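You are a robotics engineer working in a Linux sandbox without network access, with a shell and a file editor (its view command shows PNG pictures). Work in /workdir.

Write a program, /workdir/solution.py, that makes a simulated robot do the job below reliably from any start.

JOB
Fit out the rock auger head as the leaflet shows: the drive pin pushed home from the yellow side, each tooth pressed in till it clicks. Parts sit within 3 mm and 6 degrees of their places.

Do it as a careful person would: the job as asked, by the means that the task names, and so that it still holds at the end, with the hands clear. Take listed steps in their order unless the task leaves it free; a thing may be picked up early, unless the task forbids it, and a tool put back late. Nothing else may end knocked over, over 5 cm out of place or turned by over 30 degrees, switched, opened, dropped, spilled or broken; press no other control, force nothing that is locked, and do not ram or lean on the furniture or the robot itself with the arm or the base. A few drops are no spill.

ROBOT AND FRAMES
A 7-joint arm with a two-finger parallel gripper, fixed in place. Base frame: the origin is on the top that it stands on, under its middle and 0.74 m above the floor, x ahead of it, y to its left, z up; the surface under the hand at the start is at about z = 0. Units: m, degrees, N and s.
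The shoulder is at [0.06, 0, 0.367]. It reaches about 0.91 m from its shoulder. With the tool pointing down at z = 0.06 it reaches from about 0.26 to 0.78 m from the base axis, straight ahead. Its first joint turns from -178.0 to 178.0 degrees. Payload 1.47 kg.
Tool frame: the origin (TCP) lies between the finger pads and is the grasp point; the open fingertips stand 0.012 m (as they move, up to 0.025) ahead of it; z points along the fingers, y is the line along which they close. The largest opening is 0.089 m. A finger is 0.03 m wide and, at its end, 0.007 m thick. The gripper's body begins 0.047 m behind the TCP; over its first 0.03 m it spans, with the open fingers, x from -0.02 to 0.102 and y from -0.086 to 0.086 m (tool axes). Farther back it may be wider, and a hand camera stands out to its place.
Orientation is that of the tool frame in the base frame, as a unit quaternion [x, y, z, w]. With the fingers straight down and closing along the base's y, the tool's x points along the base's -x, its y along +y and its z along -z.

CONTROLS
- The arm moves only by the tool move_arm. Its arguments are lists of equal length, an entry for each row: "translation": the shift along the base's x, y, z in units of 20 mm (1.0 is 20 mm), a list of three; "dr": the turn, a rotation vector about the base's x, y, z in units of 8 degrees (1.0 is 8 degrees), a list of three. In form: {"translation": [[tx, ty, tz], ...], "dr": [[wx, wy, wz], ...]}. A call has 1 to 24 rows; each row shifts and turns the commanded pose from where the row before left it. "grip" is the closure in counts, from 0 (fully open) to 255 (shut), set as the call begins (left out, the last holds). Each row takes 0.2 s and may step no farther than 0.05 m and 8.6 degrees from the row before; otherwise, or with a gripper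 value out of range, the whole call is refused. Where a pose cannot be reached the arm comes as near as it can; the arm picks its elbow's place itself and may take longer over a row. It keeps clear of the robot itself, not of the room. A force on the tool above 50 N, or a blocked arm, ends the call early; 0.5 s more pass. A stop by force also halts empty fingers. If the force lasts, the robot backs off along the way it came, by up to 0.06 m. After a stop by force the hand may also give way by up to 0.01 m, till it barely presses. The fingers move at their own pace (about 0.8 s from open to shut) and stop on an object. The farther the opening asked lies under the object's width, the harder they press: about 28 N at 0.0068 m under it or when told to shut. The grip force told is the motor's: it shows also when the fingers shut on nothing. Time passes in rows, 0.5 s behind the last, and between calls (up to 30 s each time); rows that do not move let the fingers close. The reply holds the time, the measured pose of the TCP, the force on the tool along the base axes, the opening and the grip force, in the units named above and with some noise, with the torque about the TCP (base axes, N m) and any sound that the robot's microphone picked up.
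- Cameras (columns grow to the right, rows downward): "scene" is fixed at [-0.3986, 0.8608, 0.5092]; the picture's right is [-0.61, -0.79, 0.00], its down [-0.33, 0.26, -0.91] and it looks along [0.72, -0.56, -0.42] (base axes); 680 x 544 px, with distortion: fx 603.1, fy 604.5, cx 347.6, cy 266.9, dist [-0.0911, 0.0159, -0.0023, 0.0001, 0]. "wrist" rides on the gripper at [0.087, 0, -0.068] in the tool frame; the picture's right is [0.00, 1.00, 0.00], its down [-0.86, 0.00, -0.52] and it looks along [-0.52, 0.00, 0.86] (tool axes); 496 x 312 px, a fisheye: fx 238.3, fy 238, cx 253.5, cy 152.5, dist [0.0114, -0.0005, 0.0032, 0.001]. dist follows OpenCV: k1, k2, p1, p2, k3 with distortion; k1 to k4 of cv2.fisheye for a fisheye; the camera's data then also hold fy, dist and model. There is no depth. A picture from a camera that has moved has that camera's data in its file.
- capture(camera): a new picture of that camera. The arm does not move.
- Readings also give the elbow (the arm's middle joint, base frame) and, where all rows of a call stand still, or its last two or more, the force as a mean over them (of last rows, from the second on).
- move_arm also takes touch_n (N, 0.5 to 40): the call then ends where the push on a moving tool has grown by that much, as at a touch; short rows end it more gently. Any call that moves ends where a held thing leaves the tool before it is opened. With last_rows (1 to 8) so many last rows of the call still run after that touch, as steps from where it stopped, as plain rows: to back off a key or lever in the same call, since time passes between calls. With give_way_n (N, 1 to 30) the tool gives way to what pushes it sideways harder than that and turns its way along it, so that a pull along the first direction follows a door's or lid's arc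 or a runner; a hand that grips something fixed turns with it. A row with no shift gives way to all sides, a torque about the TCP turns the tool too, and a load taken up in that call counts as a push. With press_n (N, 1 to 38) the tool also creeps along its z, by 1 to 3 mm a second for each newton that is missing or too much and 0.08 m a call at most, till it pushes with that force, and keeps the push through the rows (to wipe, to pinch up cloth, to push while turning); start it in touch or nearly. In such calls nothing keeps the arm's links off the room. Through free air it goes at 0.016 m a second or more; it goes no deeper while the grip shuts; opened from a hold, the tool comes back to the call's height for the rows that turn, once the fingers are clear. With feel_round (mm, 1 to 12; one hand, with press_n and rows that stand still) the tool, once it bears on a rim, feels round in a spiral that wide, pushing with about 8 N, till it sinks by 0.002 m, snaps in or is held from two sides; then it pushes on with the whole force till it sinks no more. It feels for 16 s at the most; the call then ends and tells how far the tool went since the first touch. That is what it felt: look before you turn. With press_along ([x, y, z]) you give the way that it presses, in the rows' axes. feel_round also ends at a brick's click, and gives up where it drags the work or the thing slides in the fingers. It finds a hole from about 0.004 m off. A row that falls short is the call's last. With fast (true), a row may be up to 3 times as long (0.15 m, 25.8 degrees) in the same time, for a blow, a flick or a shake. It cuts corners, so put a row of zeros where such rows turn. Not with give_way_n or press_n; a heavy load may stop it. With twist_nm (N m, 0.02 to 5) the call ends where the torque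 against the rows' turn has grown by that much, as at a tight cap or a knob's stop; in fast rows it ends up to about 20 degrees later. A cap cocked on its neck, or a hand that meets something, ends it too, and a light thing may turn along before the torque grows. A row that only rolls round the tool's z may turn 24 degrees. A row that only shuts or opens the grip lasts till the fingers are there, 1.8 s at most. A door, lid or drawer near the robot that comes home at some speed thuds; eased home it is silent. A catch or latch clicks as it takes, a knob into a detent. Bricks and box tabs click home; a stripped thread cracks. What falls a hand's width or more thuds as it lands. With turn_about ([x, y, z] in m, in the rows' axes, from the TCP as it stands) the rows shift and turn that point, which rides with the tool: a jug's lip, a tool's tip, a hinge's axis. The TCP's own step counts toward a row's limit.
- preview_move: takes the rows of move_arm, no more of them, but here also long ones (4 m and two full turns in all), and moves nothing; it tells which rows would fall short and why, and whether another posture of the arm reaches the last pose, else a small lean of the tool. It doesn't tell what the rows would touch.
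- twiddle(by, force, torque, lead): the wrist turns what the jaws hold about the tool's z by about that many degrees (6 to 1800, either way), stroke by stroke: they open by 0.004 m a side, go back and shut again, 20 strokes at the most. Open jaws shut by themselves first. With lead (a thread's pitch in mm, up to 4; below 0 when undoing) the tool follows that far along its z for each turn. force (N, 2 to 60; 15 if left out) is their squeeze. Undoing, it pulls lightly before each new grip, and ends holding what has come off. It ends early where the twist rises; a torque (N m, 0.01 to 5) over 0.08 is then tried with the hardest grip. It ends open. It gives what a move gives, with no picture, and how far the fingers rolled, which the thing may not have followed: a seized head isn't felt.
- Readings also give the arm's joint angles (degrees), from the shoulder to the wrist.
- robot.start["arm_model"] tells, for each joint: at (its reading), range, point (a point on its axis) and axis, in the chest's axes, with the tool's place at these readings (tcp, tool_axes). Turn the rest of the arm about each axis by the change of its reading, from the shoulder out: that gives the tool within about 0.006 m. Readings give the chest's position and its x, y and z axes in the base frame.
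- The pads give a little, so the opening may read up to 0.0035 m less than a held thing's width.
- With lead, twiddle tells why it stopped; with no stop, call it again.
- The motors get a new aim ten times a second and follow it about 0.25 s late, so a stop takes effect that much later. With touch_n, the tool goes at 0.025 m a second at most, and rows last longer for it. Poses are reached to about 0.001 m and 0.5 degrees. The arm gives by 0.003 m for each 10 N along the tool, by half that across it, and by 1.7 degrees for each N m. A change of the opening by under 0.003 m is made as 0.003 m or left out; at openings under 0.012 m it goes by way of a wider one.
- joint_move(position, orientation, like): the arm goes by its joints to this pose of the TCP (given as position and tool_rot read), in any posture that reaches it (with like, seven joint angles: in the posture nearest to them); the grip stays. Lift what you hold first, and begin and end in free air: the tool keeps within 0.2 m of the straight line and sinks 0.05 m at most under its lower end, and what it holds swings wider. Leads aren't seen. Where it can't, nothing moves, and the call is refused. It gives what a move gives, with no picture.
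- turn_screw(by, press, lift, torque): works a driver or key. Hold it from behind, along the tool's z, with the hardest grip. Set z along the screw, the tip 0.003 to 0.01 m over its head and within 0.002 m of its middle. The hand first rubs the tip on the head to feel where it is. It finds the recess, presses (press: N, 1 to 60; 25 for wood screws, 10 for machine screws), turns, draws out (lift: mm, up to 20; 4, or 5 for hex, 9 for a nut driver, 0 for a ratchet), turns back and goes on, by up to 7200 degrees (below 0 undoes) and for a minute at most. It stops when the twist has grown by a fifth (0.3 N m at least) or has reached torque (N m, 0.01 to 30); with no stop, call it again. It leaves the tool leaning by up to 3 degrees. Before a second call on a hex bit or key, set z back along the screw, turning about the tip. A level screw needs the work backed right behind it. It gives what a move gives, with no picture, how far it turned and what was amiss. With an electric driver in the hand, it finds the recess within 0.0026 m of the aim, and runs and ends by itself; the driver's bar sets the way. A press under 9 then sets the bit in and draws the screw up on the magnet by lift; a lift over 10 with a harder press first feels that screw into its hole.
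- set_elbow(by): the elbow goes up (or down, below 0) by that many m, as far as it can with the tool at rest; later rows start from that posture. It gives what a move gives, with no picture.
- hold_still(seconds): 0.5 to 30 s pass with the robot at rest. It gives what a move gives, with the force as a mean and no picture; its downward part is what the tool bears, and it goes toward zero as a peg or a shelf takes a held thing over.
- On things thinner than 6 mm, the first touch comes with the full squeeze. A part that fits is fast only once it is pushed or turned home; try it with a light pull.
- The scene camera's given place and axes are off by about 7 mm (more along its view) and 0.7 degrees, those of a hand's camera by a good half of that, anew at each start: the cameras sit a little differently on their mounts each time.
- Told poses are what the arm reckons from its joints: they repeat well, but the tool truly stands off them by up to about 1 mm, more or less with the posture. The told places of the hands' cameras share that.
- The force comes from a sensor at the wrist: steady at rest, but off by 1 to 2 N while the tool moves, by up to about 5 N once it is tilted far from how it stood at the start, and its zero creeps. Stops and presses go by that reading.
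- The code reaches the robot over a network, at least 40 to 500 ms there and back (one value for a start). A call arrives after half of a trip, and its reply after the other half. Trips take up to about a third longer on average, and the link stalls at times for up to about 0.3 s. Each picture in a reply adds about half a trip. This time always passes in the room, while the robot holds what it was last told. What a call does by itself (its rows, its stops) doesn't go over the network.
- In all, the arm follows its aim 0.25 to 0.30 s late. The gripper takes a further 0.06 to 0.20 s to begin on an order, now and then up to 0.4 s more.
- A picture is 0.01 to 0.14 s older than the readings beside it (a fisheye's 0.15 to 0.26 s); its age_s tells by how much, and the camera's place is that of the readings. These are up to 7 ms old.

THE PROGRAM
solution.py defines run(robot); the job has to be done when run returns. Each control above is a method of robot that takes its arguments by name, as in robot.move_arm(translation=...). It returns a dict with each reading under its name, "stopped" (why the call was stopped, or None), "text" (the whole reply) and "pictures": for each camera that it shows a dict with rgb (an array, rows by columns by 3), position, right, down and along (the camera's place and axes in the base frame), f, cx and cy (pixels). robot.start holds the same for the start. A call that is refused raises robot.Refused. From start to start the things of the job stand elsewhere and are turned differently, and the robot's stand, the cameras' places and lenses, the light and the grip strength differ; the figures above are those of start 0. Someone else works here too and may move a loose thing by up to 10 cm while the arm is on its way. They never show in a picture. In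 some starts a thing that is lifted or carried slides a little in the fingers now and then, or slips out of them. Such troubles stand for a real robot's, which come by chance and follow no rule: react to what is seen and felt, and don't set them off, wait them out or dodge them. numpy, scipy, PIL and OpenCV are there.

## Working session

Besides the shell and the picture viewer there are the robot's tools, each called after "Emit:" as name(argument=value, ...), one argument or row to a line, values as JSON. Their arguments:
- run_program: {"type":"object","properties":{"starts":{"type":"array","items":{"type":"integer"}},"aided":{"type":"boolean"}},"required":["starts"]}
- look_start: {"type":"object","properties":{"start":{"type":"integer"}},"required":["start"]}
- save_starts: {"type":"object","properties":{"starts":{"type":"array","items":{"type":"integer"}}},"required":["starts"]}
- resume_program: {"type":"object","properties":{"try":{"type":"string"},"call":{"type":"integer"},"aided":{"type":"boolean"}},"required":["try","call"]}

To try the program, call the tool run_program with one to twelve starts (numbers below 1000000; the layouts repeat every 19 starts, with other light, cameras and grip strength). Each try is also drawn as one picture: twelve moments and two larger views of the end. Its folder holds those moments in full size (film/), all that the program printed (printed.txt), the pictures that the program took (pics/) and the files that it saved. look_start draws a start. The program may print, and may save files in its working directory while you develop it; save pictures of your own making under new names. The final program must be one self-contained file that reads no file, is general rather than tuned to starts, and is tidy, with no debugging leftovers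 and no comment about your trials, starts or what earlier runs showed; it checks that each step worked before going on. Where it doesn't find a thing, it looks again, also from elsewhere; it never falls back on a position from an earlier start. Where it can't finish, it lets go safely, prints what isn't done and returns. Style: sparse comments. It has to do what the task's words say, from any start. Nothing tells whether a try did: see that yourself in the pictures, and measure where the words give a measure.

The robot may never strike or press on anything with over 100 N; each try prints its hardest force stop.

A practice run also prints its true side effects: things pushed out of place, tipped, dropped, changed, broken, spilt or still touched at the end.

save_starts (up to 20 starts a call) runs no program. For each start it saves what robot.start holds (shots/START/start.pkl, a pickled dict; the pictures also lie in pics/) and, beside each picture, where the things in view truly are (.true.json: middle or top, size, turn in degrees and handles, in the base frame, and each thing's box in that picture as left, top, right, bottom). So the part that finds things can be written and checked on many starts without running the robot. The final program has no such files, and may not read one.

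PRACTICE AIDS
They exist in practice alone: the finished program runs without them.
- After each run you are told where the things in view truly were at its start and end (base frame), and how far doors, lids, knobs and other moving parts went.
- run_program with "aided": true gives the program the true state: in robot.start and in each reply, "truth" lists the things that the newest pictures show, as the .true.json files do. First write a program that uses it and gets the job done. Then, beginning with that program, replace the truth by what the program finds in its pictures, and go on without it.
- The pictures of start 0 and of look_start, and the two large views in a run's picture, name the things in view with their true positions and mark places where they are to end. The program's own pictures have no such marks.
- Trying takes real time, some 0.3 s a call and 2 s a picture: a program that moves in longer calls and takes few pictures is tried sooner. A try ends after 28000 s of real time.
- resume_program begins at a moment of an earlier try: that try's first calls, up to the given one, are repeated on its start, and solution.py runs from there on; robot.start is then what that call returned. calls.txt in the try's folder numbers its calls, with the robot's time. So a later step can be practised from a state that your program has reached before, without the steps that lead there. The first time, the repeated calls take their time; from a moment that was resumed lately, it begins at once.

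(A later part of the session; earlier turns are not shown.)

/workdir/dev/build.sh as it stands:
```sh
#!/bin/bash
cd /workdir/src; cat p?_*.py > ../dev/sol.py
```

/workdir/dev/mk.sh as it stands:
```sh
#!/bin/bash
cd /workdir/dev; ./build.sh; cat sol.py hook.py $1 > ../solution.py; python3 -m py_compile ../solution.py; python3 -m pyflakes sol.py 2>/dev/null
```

View /workdir/runs/023_start3003/film.png

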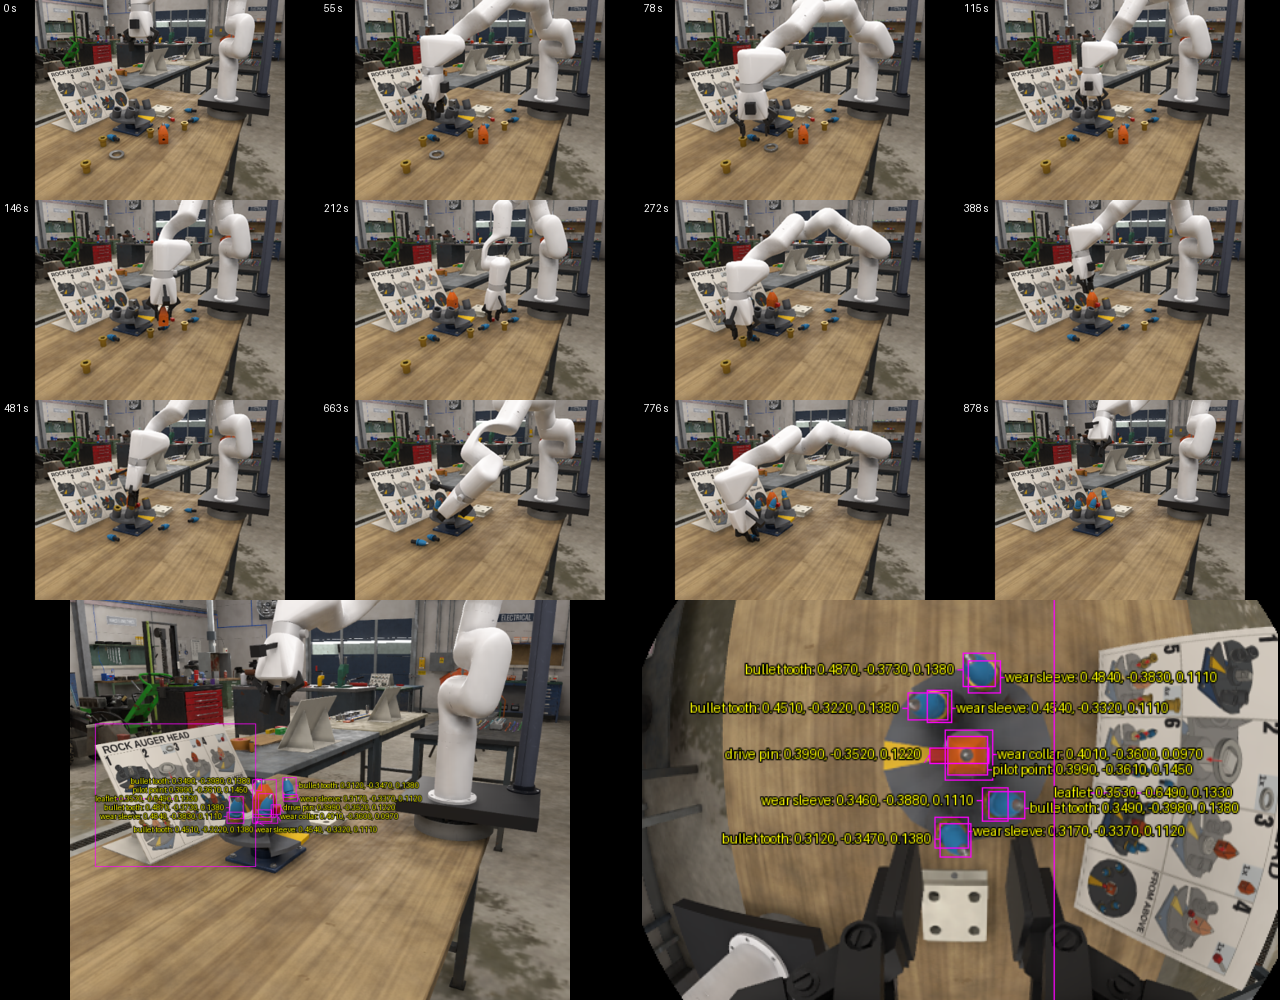

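View /workdir/runs/023_start3009/film.png

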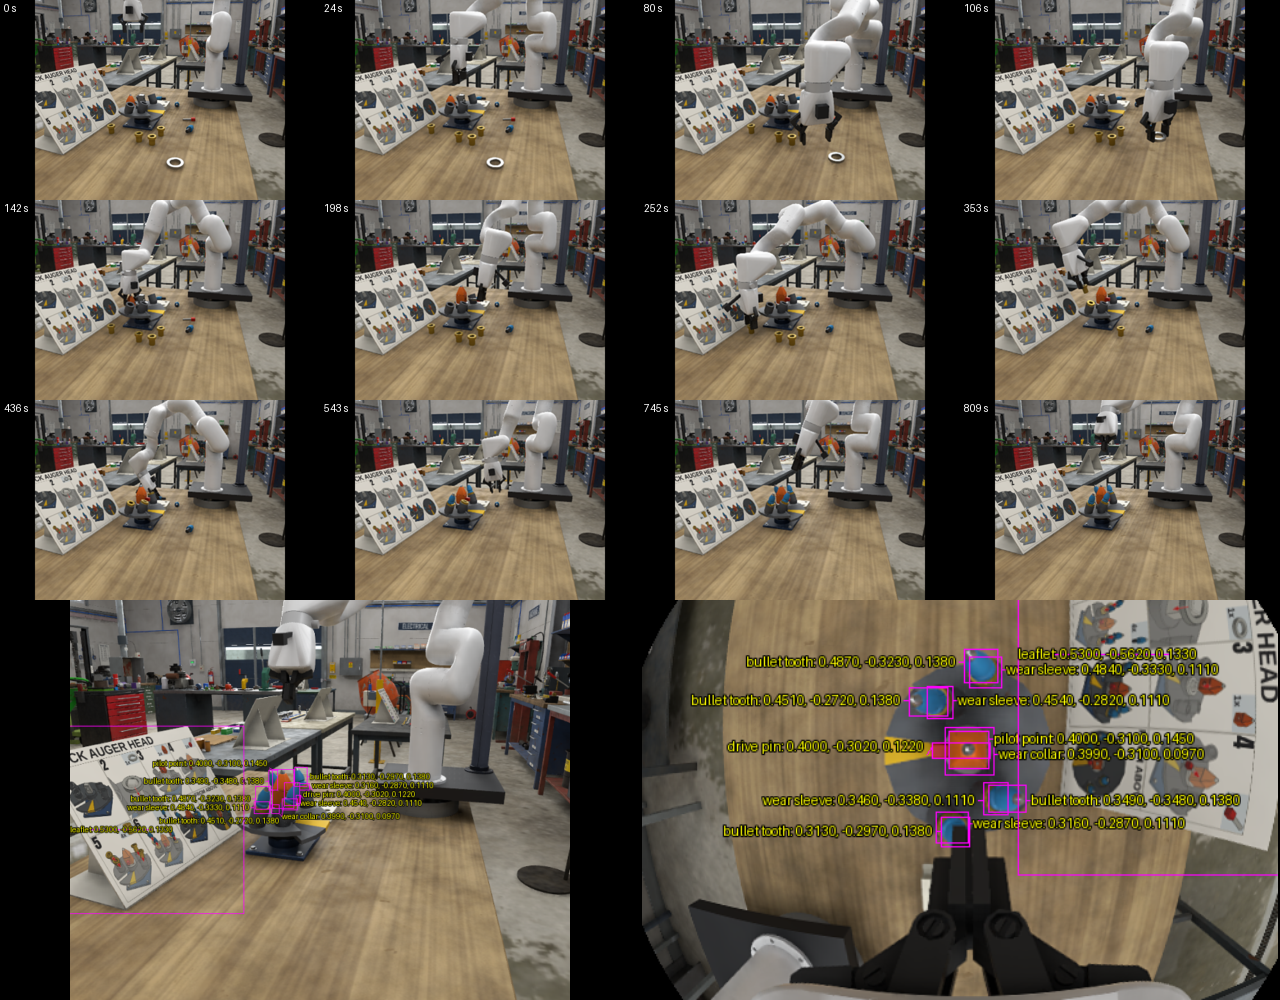

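Emit:
run_program(
  starts=[3012,3013,3014,3015,3016,3017,3018,3019,3020],
)

```text
start 3012: the program ran to its end; ended at 759 s after 420 calls; force stops 0; side effects: none; picture: runs/024_start3012/film.png
truly, at the start (base frame, m): wear sleeve middle [0.381, 0.125, 0.019], turned 61.0 degrees; wear sleeve middle [0.194, -0.039, 0.019], turned -103.0 degrees; wear sleeve middle [0.226, -0.224, 0.019], turned -143.0 degrees; wear sleeve middle [0.357, -0.292, 0.019], turned -157.0 degrees; wear collar middle [0.338, 0.057, 0.005], turned -64.0 degrees; pilot point middle [0.244, -0.094, 0.043], turned -55.0 degrees; drive pin middle [0.32, -0.389, 0.007], turned -27.0 degrees; bullet tooth middle [0.47, -0.3, 0.014], turned -172.0 degrees; bullet tooth middle [0.726, -0.405, 0.014], turned 139.0 degrees; bullet tooth middle [0.275, -0.305, 0.014], turned 108.0 degrees; bullet tooth middle [0.563, -0.183, 0.014], turned 162.0 degrees
truly, at the end (base frame, m): wear sleeve middle [0.439, -0.245, 0.111], turned -147.0 degrees; wear sleeve middle [0.454, -0.188, 0.111], turned 169.0 degrees; wear sleeve middle [0.338, -0.151, 0.112], turned -51.0 degrees; wear sleeve middle [0.353, -0.095, 0.111], turned -47.0 degrees; wear collar middle [0.396, -0.17, 0.097], turned 31.0 degrees; pilot point middle [0.396, -0.17, 0.145], turned 135.0 degrees; drive pin middle [0.39, -0.175, 0.122], turned -45.0 degrees; bullet tooth middle [0.343, -0.099, 0.138], turned -16.0 degrees; bullet tooth middle [0.333, -0.161, 0.138], turned 27.0 degrees; bullet tooth middle [0.449, -0.241, 0.138], turned -154.0 degrees; bullet tooth middle [0.459, -0.179, 0.138], turned -39.0 degrees; leaflet middle [0.631, -0.012, 0.133], turned -44.0 degrees
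The auger head is fitted out.

start 3013: the program ran to its end; ended at 767 s after 407 calls; force stops 0; side effects: none; picture: runs/024_start3013/film.png
truly, at the start (base frame, m): wear sleeve middle [0.411, -0.37, 0.019], turned 124.0 degrees; wear sleeve middle [0.387, -0.287, 0.019], turned 25.0 degrees; wear sleeve middle [0.273, -0.358, 0.019], turned -174.0 degrees; wear sleeve middle [0.503, -0.287, 0.019], turned 77.0 degrees; wear collar middle [0.358, -0.015, 0.005], turned 49.0 degrees; pilot point middle [0.378, -0.129, 0.043], turned -100.0 degrees; drive pin middle [0.613, -0.217, 0.007], turned 19.0 degrees; bullet tooth middle [0.822, -0.233, 0.013], turned -152.0 degrees; bullet tooth middle [0.673, -0.044, 0.014], turned -139.0 degrees; bullet tooth middle [0.648, -0.37, 0.014], turned 102.0 degrees; bullet tooth middle [0.716, -0.319, 0.014], turned -177.0 degrees; leaflet middle [0.491, 0.153, 0.133], turned 1.0 degrees
truly, at the end (base frame, m): wear sleeve middle [0.417, -0.117, 0.111], turned -48.0 degrees; wear sleeve middle [0.446, -0.168, 0.111], turned 128.0 degrees; wear sleeve middle [0.554, -0.111, 0.111], turned 130.0 degrees; wear sleeve middle [0.584, -0.162, 0.111], turned -98.0 degrees; wear collar middle [0.5, -0.14, 0.097], turned 79.0 degrees; pilot point middle [0.5, -0.139, 0.145], turned 0.0 degrees; drive pin middle [0.5, -0.148, 0.122], turned 0.0 degrees; bullet tooth middle [0.588, -0.153, 0.138], turned -125.0 degrees; bullet tooth middle [0.551, -0.102, 0.138], turned -86.0 degrees; bullet tooth middle [0.449, -0.178, 0.138], turned 142.0 degrees; bullet tooth middle [0.413, -0.127, 0.138], turned 50.0 degrees; leaflet middle [0.491, 0.153, 0.133], turned 1.0 degrees
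Setback: the drive pin was missed
The auger head is fitted out.

start 3014: the program ran to its end; ended at 779 s after 376 calls; force stops 0; side effects: none; picture: runs/024_start3014/film.png
truly, at the start (base frame, m): wear sleeve middle [0.509, -0.245, 0.019], turned 140.0 degrees; wear sleeve middle [0.618, 0.072, 0.019], turned -44.0 degrees; wear sleeve middle [0.64, -0.256, 0.019], turned -67.0 degrees; wear sleeve middle [0.778, -0.015, 0.019], turned -144.0 degrees; wear collar middle [0.645, -0.14, 0.005], turned 137.0 degrees; pilot point middle [0.302, -0.175, 0.043], turned 51.0 degrees; drive pin middle [0.459, 0.097, 0.007], turned 155.0 degrees; bullet tooth middle [0.258, 0.191, 0.014], turned -31.0 degrees; bullet tooth middle [0.557, 0.029, 0.014], turned 28.0 degrees; bullet tooth middle [0.369, 0.03, 0.013], turned -57.0 degrees; bullet tooth middle [0.381, 0.177, 0.014], turned 129.0 degrees
truly, at the end (base frame, m): wear sleeve middle [0.41, -0.038, 0.111], turned -180.0 degrees; wear sleeve middle [0.496, -0.188, 0.111], turned 99.0 degrees; wear sleeve middle [0.511, -0.131, 0.111], turned 115.0 degrees; wear sleeve middle [0.394, -0.095, 0.111], turned 59.0 degrees; wear collar middle [0.452, -0.113, 0.097], turned 101.0 degrees; pilot point middle [0.452, -0.114, 0.145], turned -45.0 degrees; drive pin middle [0.458, -0.108, 0.122], turned 135.0 degrees; bullet tooth middle [0.505, -0.184, 0.138], turned -174.0 degrees; bullet tooth middle [0.515, -0.122, 0.138], turned -84.0 degrees; bullet tooth middle [0.39, -0.104, 0.138], turned 76.0 degrees; bullet tooth middle [0.4, -0.042, 0.138], turned 63.0 degrees; leaflet middle [0.27, -0.344, 0.133], turned 137.0 degrees
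The auger head is fitted out.

start 3015: the program ran to its end; ended at 781 s after 389 calls; force stops 0; side effects: none; picture: runs/024_start3015/film.png
truly, at the start (base frame, m): wear sleeve middle [0.044, 0.327, 0.019], turned 19.0 degrees; wear sleeve middle [0.211, 0.329, 0.019], turned 144.0 degrees; wear sleeve middle [0.207, 0.416, 0.019], turned 35.0 degrees; wear sleeve middle [0.101, 0.374, 0.019], turned 86.0 degrees; wear collar middle [0.353, 0.193, 0.005], turned -169.0 degrees; pilot point middle [0.279, 0.759, 0.043], turned -41.0 degrees; drive pin middle [0.447, 0.498, 0.007], turned 54.0 degrees; bullet tooth middle [0.332, 0.425, 0.014], turned 145.0 degrees; bullet tooth middle [0.362, 0.632, 0.014], turned -127.0 degrees; bullet tooth middle [0.519, 0.479, 0.014], turned -135.0 degrees; bullet tooth middle [0.575, 0.584, 0.014], turned 105.0 degrees
truly, at the end (base frame, m): wear sleeve middle [0.222, 0.479, 0.111], turned 89.0 degrees; wear sleeve middle [0.165, 0.494, 0.111], turned 116.0 degrees; wear sleeve middle [0.258, 0.595, 0.111], turned 95.0 degrees; wear sleeve middle [0.316, 0.58, 0.111], turned 9.0 degrees; wear collar middle [0.241, 0.538, 0.097], turned 76.0 degrees; pilot point middle [0.24, 0.538, 0.145], turned -135.0 degrees; drive pin middle [0.246, 0.532, 0.122], turned 45.0 degrees; bullet tooth middle [0.232, 0.475, 0.138], turned 164.0 degrees; bullet tooth middle [0.249, 0.6, 0.138], turned -45.0 degrees; bullet tooth middle [0.312, 0.59, 0.138], turned -27.0 degrees; bullet tooth middle [0.169, 0.485, 0.138], turned 125.0 degrees; leaflet middle [0.04, 0.644, 0.133], turned 42.0 degrees
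The auger head is fitted out.

start 3016: the program ran to its end; ended at 499 s after 342 calls; force stops 0; side effects: none; picture: runs/024_start3016/film.png
truly, at the start (base frame, m): wear sleeve middle [0.147, 0.725, 0.019], turned -74.0 degrees; wear sleeve middle [0.238, 0.331, 0.019], turned 127.0 degrees; wear sleeve middle [0.151, 0.447, 0.019], turned -118.0 degrees; wear sleeve middle [0.343, 0.709, 0.019], turned 124.0 degrees; wear collar middle [0.246, 0.628, 0.005], turned -27.0 degrees; pilot point middle [0.439, 0.314, 0.043], turned -32.0 degrees; drive pin middle [0.145, 0.316, 0.007], turned -52.0 degrees; bullet tooth middle [0.054, 0.432, 0.014], turned -55.0 degrees; bullet tooth middle [0.457, 0.211, 0.014], turned -154.0 degrees; bullet tooth middle [0.359, 0.307, 0.014], turned -70.0 degrees; bullet tooth middle [0.355, 0.068, 0.014], turned 111.0 degrees; leaflet middle [0.604, 0.407, 0.133], turned -90.0 degrees
truly, at the end (base frame, m): wear sleeve middle [0.147, 0.725, 0.019], turned -74.0 degrees; wear sleeve middle [0.238, 0.331, 0.019], turned 127.0 degrees; wear sleeve middle [0.151, 0.447, 0.019], turned -118.0 degrees; wear sleeve middle [0.343, 0.709, 0.019], turned 124.0 degrees; wear collar middle [0.31, 0.45, 0.097], turned -77.0 degrees; pilot point middle [0.31, 0.45, 0.145], turned 90.0 degrees; drive pin middle [0.302, 0.449, 0.122], turned -89.0 degrees; bullet tooth middle [0.054, 0.432, 0.014], turned -55.0 degrees; bullet tooth middle [0.457, 0.211, 0.014], turned -154.0 degrees; bullet tooth middle [0.359, 0.307, 0.014], turned -70.0 degrees; bullet tooth middle [0.355, 0.068, 0.014], turned 111.0 degrees; leaflet middle [0.604, 0.407, 0.133], turned -90.0 degrees
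Stopped: no headway with the wear sleeve
Not done: 4 x wear sleeve, 4 x tooth

start 3017: the program ran to its end; ended at 913 s after 433 calls; force stops 0; side effects: none; picture: runs/024_start3017/film.png
truly, at the start (base frame, m): wear sleeve middle [0.551, 0.445, 0.019], turned 42.0 degrees; wear sleeve middle [0.429, 0.401, 0.019], turned 140.0 degrees; wear sleeve middle [0.665, 0.137, 0.019], turned 72.0 degrees; wear sleeve middle [0.529, 0.335, 0.019], turned 128.0 degrees; wear collar middle [0.679, 0.319, 0.005], turned 116.0 degrees; pilot point middle [0.286, 0.104, 0.043], turned 81.0 degrees; drive pin middle [0.355, 0.198, 0.007], turned -155.0 degrees; bullet tooth middle [0.487, -0.097, 0.014], turned -71.0 degrees; bullet tooth middle [0.469, 0.028, 0.014], turned -21.0 degrees; bullet tooth middle [0.347, 0.311, 0.014], turned 44.0 degrees; bullet tooth middle [0.454, 0.282, 0.014], turned 26.0 degrees
truly, at the end (base frame, m): wear sleeve middle [0.612, 0.213, 0.111], turned 131.0 degrees; wear sleeve middle [0.519, 0.112, 0.111], turned 67.0 degrees; wear sleeve middle [0.555, 0.228, 0.111], turned -155.0 degrees; wear sleeve middle [0.462, 0.127, 0.111], turned 114.0 degrees; wear collar middle [0.538, 0.17, 0.097], turned 61.0 degrees; pilot point middle [0.537, 0.169, 0.145], turned 45.0 degrees; drive pin middle [0.531, 0.175, 0.122], turned -134.0 degrees; bullet tooth middle [0.466, 0.117, 0.138], turned 75.0 degrees; bullet tooth middle [0.529, 0.107, 0.138], turned 113.0 degrees; bullet tooth middle [0.546, 0.233, 0.138], turned -88.0 degrees; bullet tooth middle [0.608, 0.223, 0.138], turned -9.0 degrees; leaflet middle [0.773, 0.031, 0.133], turned -135.0 degrees
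Setback: the pilot point has slid in the fingers
Setback: a move was cut short: stopped in row 5: the held thing left the tool; the commanded pose is now the measured one
Setback: a move was cut short: stopped in row 6: the held thing left the tool; the commanded pose is now the measured one
Setback: a move was cut short: stopped in row 12: the held thing left the tool; the commanded pose is now the measured one
Setback: a move was cut short: stopped in row 6: the held thing left the tool; the commanded pose is now the measured one
The auger head is fitted out.

start 3018: the program ran to its end; ended at 733 s after 355 calls; force stops 0; side effects: none; picture: runs/024_start3018/film.png
truly, at the start (base frame, m): wear sleeve middle [0.785, 0.15, 0.019], turned 15.0 degrees; wear sleeve middle [0.305, 0.143, 0.019], turned 178.0 degrees; wear sleeve middle [0.724, 0.171, 0.019], turned 59.0 degrees; wear sleeve middle [0.624, 0.246, 0.019], turned -148.0 degrees; wear collar middle [0.683, 0.346, 0.005], turned 107.0 degrees; pilot point middle [0.405, 0.376, 0.043], turned -158.0 degrees; drive pin middle [0.328, 0.362, 0.007], turned 177.0 degrees; bullet tooth middle [0.323, 0.263, 0.014], turned 155.0 degrees; bullet tooth middle [0.283, 0.263, 0.013], turned 7.0 degrees; bullet tooth middle [0.146, 0.352, 0.014], turned 23.0 degrees; bullet tooth middle [0.297, 0.092, 0.014], turned 50.0 degrees
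truly, at the end (base frame, m): wear sleeve middle [0.504, 0.218, 0.111], turned 81.0 degrees; wear sleeve middle [0.366, 0.213, 0.111], turned 76.0 degrees; wear sleeve middle [0.534, 0.167, 0.111], turned -114.0 degrees; wear sleeve middle [0.396, 0.162, 0.111], turned -99.0 degrees; wear collar middle [0.449, 0.189, 0.097], turned -13.0 degrees; pilot point middle [0.45, 0.189, 0.145], turned 180.0 degrees; drive pin middle [0.45, 0.198, 0.122], turned 180.0 degrees; bullet tooth middle [0.501, 0.228, 0.138], turned -93.0 degrees; bullet tooth middle [0.363, 0.203, 0.138], turned 104.0 degrees; bullet tooth middle [0.538, 0.177, 0.138], turned -77.0 degrees; bullet tooth middle [0.399, 0.152, 0.138], turned 142.0 degrees; leaflet middle [0.436, -0.077, 0.133], turned 169.0 degrees
The auger head is fitted out.

start 3019: the program ran to its end; ended at 691 s after 384 calls; force stops 0; side effects: none; picture: runs/024_start3019/film.png
truly, at the start (base frame, m): wear sleeve middle [0.131, 0.403, 0.019], turned 153.0 degrees; wear sleeve middle [0.442, 0.111, 0.019], turned 64.0 degrees; wear sleeve middle [0.172, 0.13, 0.019], turned -169.0 degrees; wear sleeve middle [0.282, 0.067, 0.019], turned -25.0 degrees; wear collar middle [0.248, 0.393, 0.005], turned -117.0 degrees; pilot point middle [0.627, 0.169, 0.043], turned 110.0 degrees; drive pin middle [0.571, 0.142, 0.007], turned -8.0 degrees; bullet tooth middle [0.817, 0.278, 0.014], turned -137.0 degrees; bullet tooth middle [0.728, 0.18, 0.014], turned 110.0 degrees; bullet tooth middle [0.519, 0.146, 0.014], turned -10.0 degrees; bullet tooth middle [0.585, 0.382, 0.014], turned 79.0 degrees; leaflet middle [0.539, 0.554, 0.133], turned 8.0 degrees
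truly, at the end (base frame, m): wear sleeve middle [0.534, 0.287, 0.111], turned -38.0 degrees; wear sleeve middle [0.396, 0.282, 0.111], turned 57.0 degrees; wear sleeve middle [0.366, 0.333, 0.111], turned -96.0 degrees; wear sleeve middle [0.504, 0.339, 0.111], turned -140.0 degrees; wear collar middle [0.45, 0.311, 0.097], turned -117.0 degrees; pilot point middle [0.45, 0.311, 0.145], turned 0.0 degrees; drive pin middle [0.449, 0.302, 0.122], turned 0.0 degrees; bullet tooth middle [0.399, 0.272, 0.138], turned 141.0 degrees; bullet tooth middle [0.362, 0.323, 0.138], turned 109.0 degrees; bullet tooth middle [0.501, 0.348, 0.138], turned -36.0 degrees; bullet tooth middle [0.537, 0.297, 0.138], turned -161.0 degrees; leaflet middle [0.539, 0.554, 0.133], turned 8.0 degrees
Setback: a move was cut short: stopped in row 11: the held thing left the tool; the commanded pose is now the measured one
The auger head is fitted out.

start 3020: the program ran to its end; ended at 781 s after 395 calls; force stops 0; side effects: none; picture: runs/024_start3020/film.png
truly, at the start (base frame, m): wear sleeve middle [0.363, 0.732, 0.019], turned -68.0 degrees; wear sleeve middle [0.159, 0.656, 0.019], turned 106.0 degrees; wear sleeve middle [0.223, 0.686, 0.019], turned 100.0 degrees; wear sleeve middle [0.368, 0.644, 0.019], turned -80.0 degrees; wear collar middle [0.074, 0.756, 0.005], turned -168.0 degrees; pilot point middle [0.409, 0.407, 0.043], turned -6.0 degrees; drive pin middle [0.124, 0.421, 0.007], turned -111.0 degrees; bullet tooth middle [0.122, 0.508, 0.014], turned -111.0 degrees; bullet tooth middle [0.328, 0.102, 0.014], turned -59.0 degrees; bullet tooth middle [0.023, 0.436, 0.014], turned -129.0 degrees; bullet tooth middle [0.451,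 0.313, 0.014], turned 36.0 degrees; leaflet middle [0.6, 0.561, 0.133], turned -88.0 degrees
truly, at the end (base frame, m): wear sleeve middle [0.338, 0.446, 0.111], turned 178.0 degrees; wear sleeve middle [0.333, 0.584, 0.111], turned -113.0 degrees; wear sleeve middle [0.287, 0.416, 0.111], turned 137.0 degrees; wear sleeve middle [0.282, 0.554, 0.111], turned -112.0 degrees; wear collar middle [0.31, 0.5, 0.097], turned -148.0 degrees; pilot point middle [0.31, 0.5, 0.145], turned 90.0 degrees; drive pin middle [0.302, 0.5, 0.122], turned -89.0 degrees; bullet tooth middle [0.272, 0.551, 0.138], turned 74.0 degrees; bullet tooth middle [0.323, 0.587, 0.138], turned 2.0 degrees; bullet tooth middle [0.297, 0.413, 0.138], turned 111.0 degrees; bullet tooth middle [0.348, 0.449, 0.138], turned -64.0 degrees; leaflet middle [0.6, 0.561, 0.133], turned -88.0 degrees
Not done: 1 x wear sleeve
```

View /workdir/runs/024_start3016/film.png

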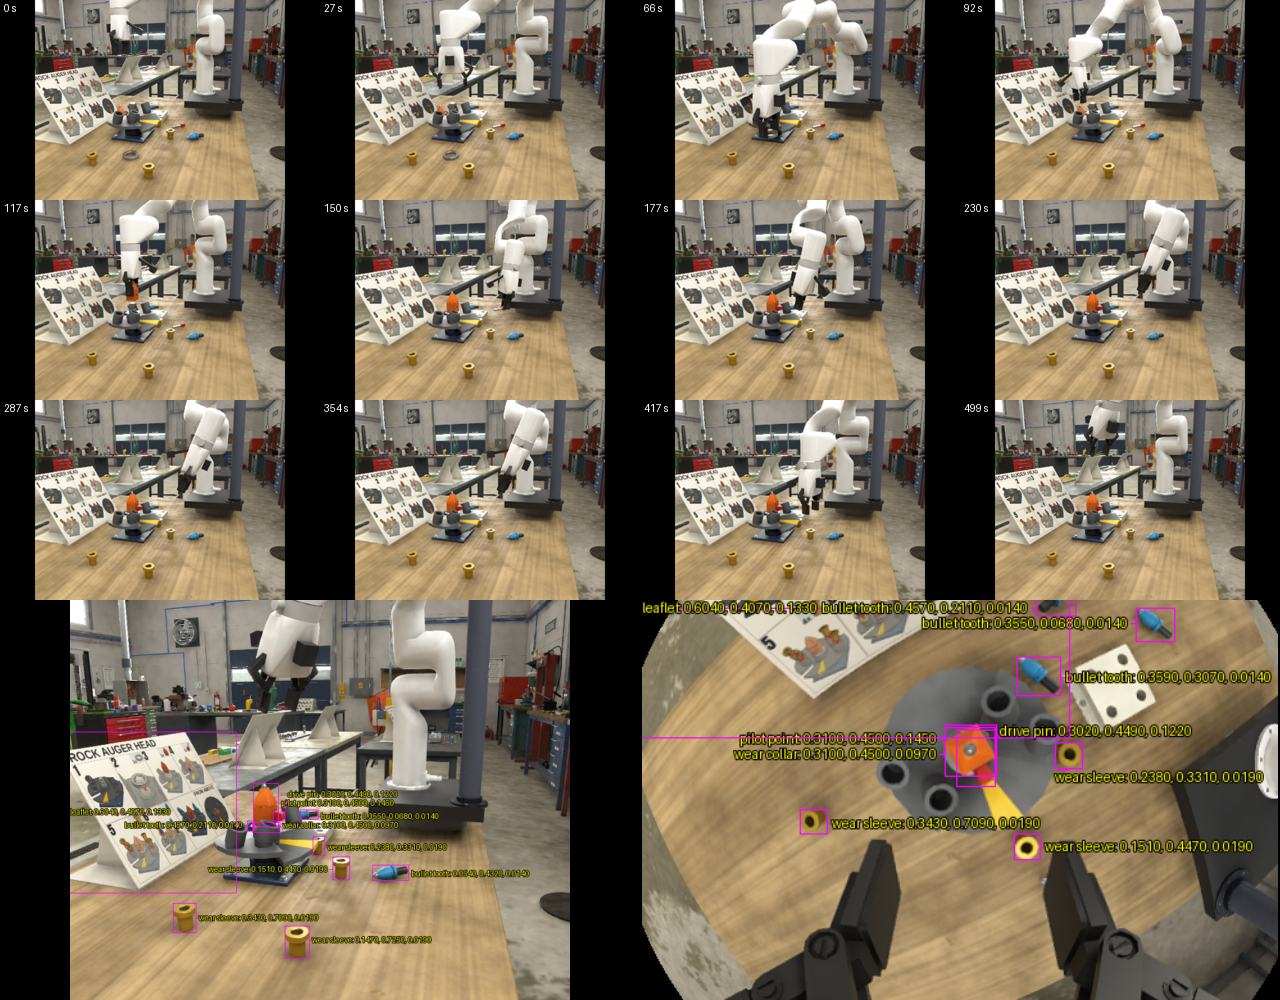

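```bash
cd /workdir; ls runs/024_start3016/pics | wc -l; awk '{print $2,$4}' runs/024_start3016/calls.txt | grep capture | awk '{printf "%s ",$1}'; echo; cd dev; ./mk.sh
```

```text
130
3.4 6.7 11.2 14.8 19.0 23.2 30.0 53.8 66.2 71.9 84.2 92.6 104.5 117.4 127.4 137.0 148.8 153.8 168.3 181.7 206.9 212.7 220.1 226.0 233.8 239.7 247.5 253.3 261.4 267.4 275.4 281.2 289.5 295.2 302.9 308.8 316.7 322.9 330.5 336.4 344.3 350.0 357.7 363.6 371.6 377.6 385.6 391.5 400.2 405.9 414.2 420.2 427.6 433.7 442.6 448.6 456.8 462.7 470.6 476.7 485.5 491.5 498.8 
```

Emit:
run_program(
  starts=[3016,3020],
  aided=true,
)

```text
start 3016: the program ran to its end; ended at 488 s after 333 calls; force stops 0; side effects: none; picture: runs/025_start3016/film.png
truly, at the start (base frame, m): wear sleeve middle [0.147, 0.725, 0.019], turned -74.0 degrees; wear sleeve middle [0.238, 0.331, 0.019], turned 127.0 degrees; wear sleeve middle [0.151, 0.447, 0.019], turned -118.0 degrees; wear sleeve middle [0.343, 0.709, 0.019], turned 124.0 degrees; wear collar middle [0.246, 0.628, 0.005], turned -27.0 degrees; pilot point middle [0.439, 0.314, 0.043], turned -32.0 degrees; drive pin middle [0.145, 0.316, 0.007], turned -52.0 degrees; bullet tooth middle [0.054, 0.432, 0.014], turned -55.0 degrees; bullet tooth middle [0.457, 0.211, 0.014], turned -154.0 degrees; bullet tooth middle [0.359, 0.307, 0.014], turned -70.0 degrees; bullet tooth middle [0.355, 0.068, 0.014], turned 111.0 degrees; leaflet middle [0.604, 0.407, 0.133], turned -90.0 degrees
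truly, at the end (base frame, m): wear sleeve middle [0.147, 0.725, 0.019], turned -74.0 degrees; wear sleeve middle [0.238, 0.331, 0.019], turned 127.0 degrees; wear sleeve middle [0.151, 0.447, 0.019], turned -118.0 degrees; wear sleeve middle [0.343, 0.709, 0.019], turned 124.0 degrees; wear collar middle [0.311, 0.45, 0.097], turned -37.0 degrees; pilot point middle [0.31, 0.45, 0.145], turned 90.0 degrees; drive pin middle [0.302, 0.45, 0.122], turned -90.0 degrees; bullet tooth middle [0.054, 0.432, 0.014], turned -55.0 degrees; bullet tooth middle [0.457, 0.211, 0.014], turned -154.0 degrees; bullet tooth middle [0.359, 0.307, 0.014], turned -70.0 degrees; bullet tooth middle [0.355, 0.068, 0.014], turned 111.0 degrees; leaflet middle [0.604, 0.407, 0.133], turned -90.0 degrees
Stopped: no headway with the wear sleeve
Not done: 4 x wear sleeve, 4 x tooth

start 3020: the program ran to its end; ended at 765 s after 394 calls; force stops 0; side effects: none; picture: runs/025_start3020/film.png
truly, at the start (base frame, m): wear sleeve middle [0.363, 0.732, 0.019], turned -68.0 degrees; wear sleeve middle [0.159, 0.656, 0.019], turned 106.0 degrees; wear sleeve middle [0.223, 0.686, 0.019], turned 100.0 degrees; wear sleeve middle [0.368, 0.644, 0.019], turned -80.0 degrees; wear collar middle [0.074, 0.756, 0.005], turned -168.0 degrees; pilot point middle [0.409, 0.407, 0.043], turned -6.0 degrees; drive pin middle [0.124, 0.421, 0.007], turned -111.0 degrees; bullet tooth middle [0.122, 0.508, 0.014], turned -111.0 degrees; bullet tooth middle [0.328, 0.102, 0.014], turned -59.0 degrees; bullet tooth middle [0.023, 0.436, 0.014], turned -129.0 degrees; bullet tooth middle [0.451, 0.313, 0.014], turned 36.0 degrees; leaflet middle [0.6, 0.561, 0.133],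 turned -88.0 degrees
truly, at the end (base frame, m): wear sleeve middle [0.338, 0.446, 0.111], turned -173.0 degrees; wear sleeve middle [0.333, 0.583, 0.111], turned 81.0 degrees; wear sleeve middle [0.287, 0.416, 0.111], turned 82.0 degrees; wear sleeve middle [0.282, 0.554, 0.111], turned -111.0 degrees; wear collar middle [0.31, 0.5, 0.097], turned -148.0 degrees; pilot point middle [0.31, 0.5, 0.145], turned 90.0 degrees; drive pin middle [0.302, 0.5, 0.122], turned -89.0 degrees; bullet tooth middle [0.272, 0.551, 0.138], turned 73.0 degrees; bullet tooth middle [0.323, 0.587, 0.138], turned 2.0 degrees; bullet tooth middle [0.297, 0.413, 0.138], turned 111.0 degrees; bullet tooth middle [0.348, 0.449, 0.138], turned -64.0 degrees; leaflet middle [0.6, 0.561, 0.133], turned -88.0 degrees
Not done: 1 x wear sleeve
```

```bash
cd /workdir/dev; grep -v "low way\|holes" ../runs/025_start3016/log.txt | awk '$1>185' | head -24 | cut -c1-150; echo ...; grep -A40 "INSERT sleeve" ../runs/025_start3020/log.txt | grep -v "low way\|holes\|in hand\|POSTURE\|looked" | awk '$1<520' | cut -c1-130 | head -90
```

```text
 193.5    looked #20 False 0.0mm 0.0deg GONE 7
 199.6 SEARCHED ('sleeve', array([0.15, 0.45, 0.02])) True #21 [(array([0.24, 0.33, 0.02]), 0), (array([0.34, 0.71, 0.02]), 0), (array([0.15, 0.72, 0.
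 199.6 PICK sleeve [0.15 0.45 0.02] lean 0t w34 cost 0.1
 207.7    looked #22 False 0.0mm 0.0deg GONE 7
 213.8 SEARCHED ('sleeve', array([0.15, 0.45, 0.02])) True #23 [(array([0.24, 0.33, 0.02]), 0), (array([0.34, 0.71, 0.02]), 0), (array([0.15, 0.72, 0.
 213.8 PICK sleeve [0.15 0.45 0.02] lean 0t w34 cost 0.1
 221.9    looked #24 False 0.0mm 0.0deg GONE 7
 228.0 SEARCHED ('sleeve', array([0.15, 0.45, 0.02])) True #25 [(array([0.24, 0.33, 0.02]), 0), (array([0.34, 0.71, 0.02]), 0), (array([0.15, 0.72, 0.
 228.0 PICK sleeve [0.15 0.45 0.02] lean 0t w34 cost 0.1
 236.2    looked #26 False 0.0mm 0.0deg GONE 7
 242.3 SEARCHED ('sleeve', array([0.15, 0.45, 0.02])) True #27 [(array([0.24, 0.33, 0.02]), 0), (array([0.34, 0.71, 0.02]), 0), (array([0.15, 0.72, 0.
 242.3 PICK sleeve [0.15 0.45 0.02] lean 0t w34 cost 0.1
 250.5    looked #28 False 0.0mm 0.0deg GONE 7
 256.8 SEARCHED ('sleeve', array([0.15, 0.45, 0.02])) True #29 [(array([0.24, 0.33, 0.02]), 0), (array([0.34, 0.71, 0.02]), 0), (array([0.15, 0.72, 0.
 256.8 PICK sleeve [0.15 0.45 0.02] lean 0t w34 cost 0.2
 265.0    looked #30 False 0.0mm 0.0deg GONE 7
 270.8 SEARCHED ('sleeve', array([0.15, 0.45, 0.02])) True #31 [(array([0.24, 0.33, 0.02]), 0), (array([0.34, 0.71, 0.02]), 0), (array([0.15, 0.72, 0.
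 270.8 PICK sleeve [0.15 0.45 0.02] lean 0t w34 cost 0.2
 278.0    looked #32 False 0.0mm 0.0deg GONE 7
 283.6 SEARCHED ('sleeve', array([0.15, 0.45, 0.02])) True #33 [(array([0.24, 0.33, 0.02]), 0), (array([0.34, 0.71, 0.02]), 0), (array([0.15, 0.72, 0.
 283.6 PICK sleeve [0.15 0.45 0.02] lean 0t w34 cost 0.2
 291.6    looked #34 False 0.0mm 0.0deg GONE 7
 297.6 SEARCHED ('sleeve', array([0.15, 0.45, 0.02])) True #35 [(array([0.24, 0.33, 0.02]), 0), (array([0.34, 0.71, 0.02]), 0), (array([0.15, 0.72, 0.
 297.6 PICK sleeve [0.15 0.45 0.02] lean 0t w34 cost 0.1
...
 212.2 INSERT sleeve 4 cost 0.1 short 0
 217.9    head shift [ 0.51  0.19 -0.37]
 221.0    touch True p[ 0.  -0.2 28.5] r[-0.   0.   0.2] F[ 1. -0. -1.] w34.0
 224.8    press 10  p[ 1.8 -0.1  2.8] r[-0.6 -0.2  0.1] F[1. 2. 8.] w34.0
 227.2    press 1.5  p[1.8 0.1 2.9] r[-0.3  0.1  0. ] F[ 2. -2.  0.] w34.0
 232.2    standing sleeve #23 -0.1
 232.2    home False
 232.2 DRIVE sleeve 4
 237.8    head shift [ 0.46  0.42 -0.79]
 242.0    touch True p[-0.5 -1.2  3.4] r[0.1 0.1 0.3] F[ 1. -0.  1.] w0.0
 245.8    press 20  p[-0.3 -1.5  3.2] r[-0.6  0.6  0.1] F[-2.  4. 21.] w0.0
 248.0    press 1.5  p[-1.5  2.7  3.2] r[-0.2  0.4  0.3] F[ 1. -1.  2.] w0.0
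 250.2    home False
 250.2 DRIVE sleeve 4
 254.4    head shift [ 0.62  0.31 -0.51]
 258.6    touch True p[ 0.  -0.1  3. ] r[0.2 0.  0.3] F[0. 0. 1.] w0.0
 262.4    press 38  p[ 0.3 -1.5  2.8] r[-1.5  0.3 -0.4] F[-2.  5. 38.] w0.0
 264.6    press 1.5  p[-1.6  5.1  2.8] r[-0.1  0.8 -0.1] F[ 2. -1.  3.] w0.0
 267.0    home False
 267.0 DRIVE sleeve 4
 271.2    head shift [ 0.61  0.44 -0.92]
 275.4    touch True p[-0.8 -0.   3.4] r[ 0.2 -0.1 -0.1] F[ 0. -0.  0.] w0.0
 279.2    press 38  p[-0.1 -1.2  3.2] r[-1.6  0.1 -0.3] F[-1.  1. 36.] w0.0
 281.4    press 1.5  p[-2.1  5.1  3.2] r[ 0.2  0.6 -0.3] F[ 0. -0.  3.] w0.0
 283.9    home False
 283.9 DRIVE sleeve 4
 288.0    head shift [ 0.5   0.42 -0.73]
 292.2    touch True p[-0.7  0.3  3.3] r[0.  0.1 0.2] F[-0.  0.  1.] w0.0
 296.0    press 38  p[-0.1 -2.   2.9] r[-1.6  0.2 -0.2] F[-3.  5. 38.] w0.0
 298.2    press 1.5  p[-1.8  4.4  2.7] r[ 0.1  0.7 -0.1] F[ 0. -2.  3.] w0.0
 300.6    home False
 300.6 PICK sleeve [0.22 0.69 0.02] lean 0t w34 cost 0.0
 325.9 INSERT sleeve 6 cost 0.1 short 3
 338.0    head shift [-0.36  0.09 -0.49]
 343.2    touch True p[-0.2 -0.1  2. ] r[-0.  -0.2 -0.2] F[ 1. -0. -0.] w33.7
 348.2    standing sleeve #31 -1.1
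 348.2    home True
 348.2 PICK sleeve [0.37 0.64 0.02] lean 0t w34 cost 0.5
 375.9 INSERT sleeve 3 cost 0.1 short 0
 385.2    head shift [0.13 0.07 0.15]
 389.9    touch True p[ 0.2 -0.5  4.8] r[-0.2 -0.3  0.1] F[ 2. -2. -2.] w33.7
 392.6    press 10  p[ 0.5 -0.8  1. ] r[-0.3 -0.1  0.2] F[ 2.  1. 10.] w33.7
 394.8    press 1.5  p[ 1.3 -0.2  1.1] r[-0.7  0.4 -0.1] F[ 0. -3. -1.] w33.7
 400.0    standing sleeve #35 -0.5
 400.0    home True
 400.0 PICK sleeve [0.36 0.73 0.02] lean 30t w34 cost 0.9
 421.1 INSERT sleeve 5 cost 0.0 short 0
 432.0    head shift [-0.25  0.52 -0.27]
 437.0    touch True p[ 0.1 -0.1  1.9] r[-0.2  0.1 -0.1] F[-0. -1.  0.] w34.0
 442.0    standing sleeve #39 1.4
 442.0    home True
 442.0 PICK tooth [0.33 0.1  0.01] lean 60t w25 cost 0.5
 462.6 INSERT tooth 8 cost 0.3 short 0
 477.9    head shift [-0.64 -0.61 -0.37]
 482.7    touch True p[ 1.5 -0.6  1.5] r[ 0.1 -0.1  0.1] F[1. 1. 0.] w26.3
 485.9    press 25  p[ 0.9 -0.7 -0.3] r[-0.3 -3.1  0.3] F[ 1.  5. 23.] w26.3
 488.1    press 1.5  p[1.4 0.4 0.5] r[-0.5 -1.2 -0.1] F[2. 1. 3.] w26.3
 494.2    standing tooth #43 3.9
 494.2    home False
 494.2 DRIVE tooth 8
 501.4    head shift [1.19 0.93 0.61]
 505.4    touch True p[-0.6 -0.1  3.7] r[-0.   0.3 -0. ] F[-0.  1.  0.] w0.0
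 509.2    HEARD snap
 509.2    press 38  p[-0.7 -0.6  2.1] r[-1.1 -0.4 -0.2] F[-2.  5. 37.] w0.0
 511.4    press 1.5  p[-2.2  5.1  2.5] r[0.9 0.1 0.2] F[ 2. -1.  3.] w0.0
 513.6    home True
 513.6 PICK tooth [0.02 0.44 0.01] lean 60t w25 cost 0.7
```

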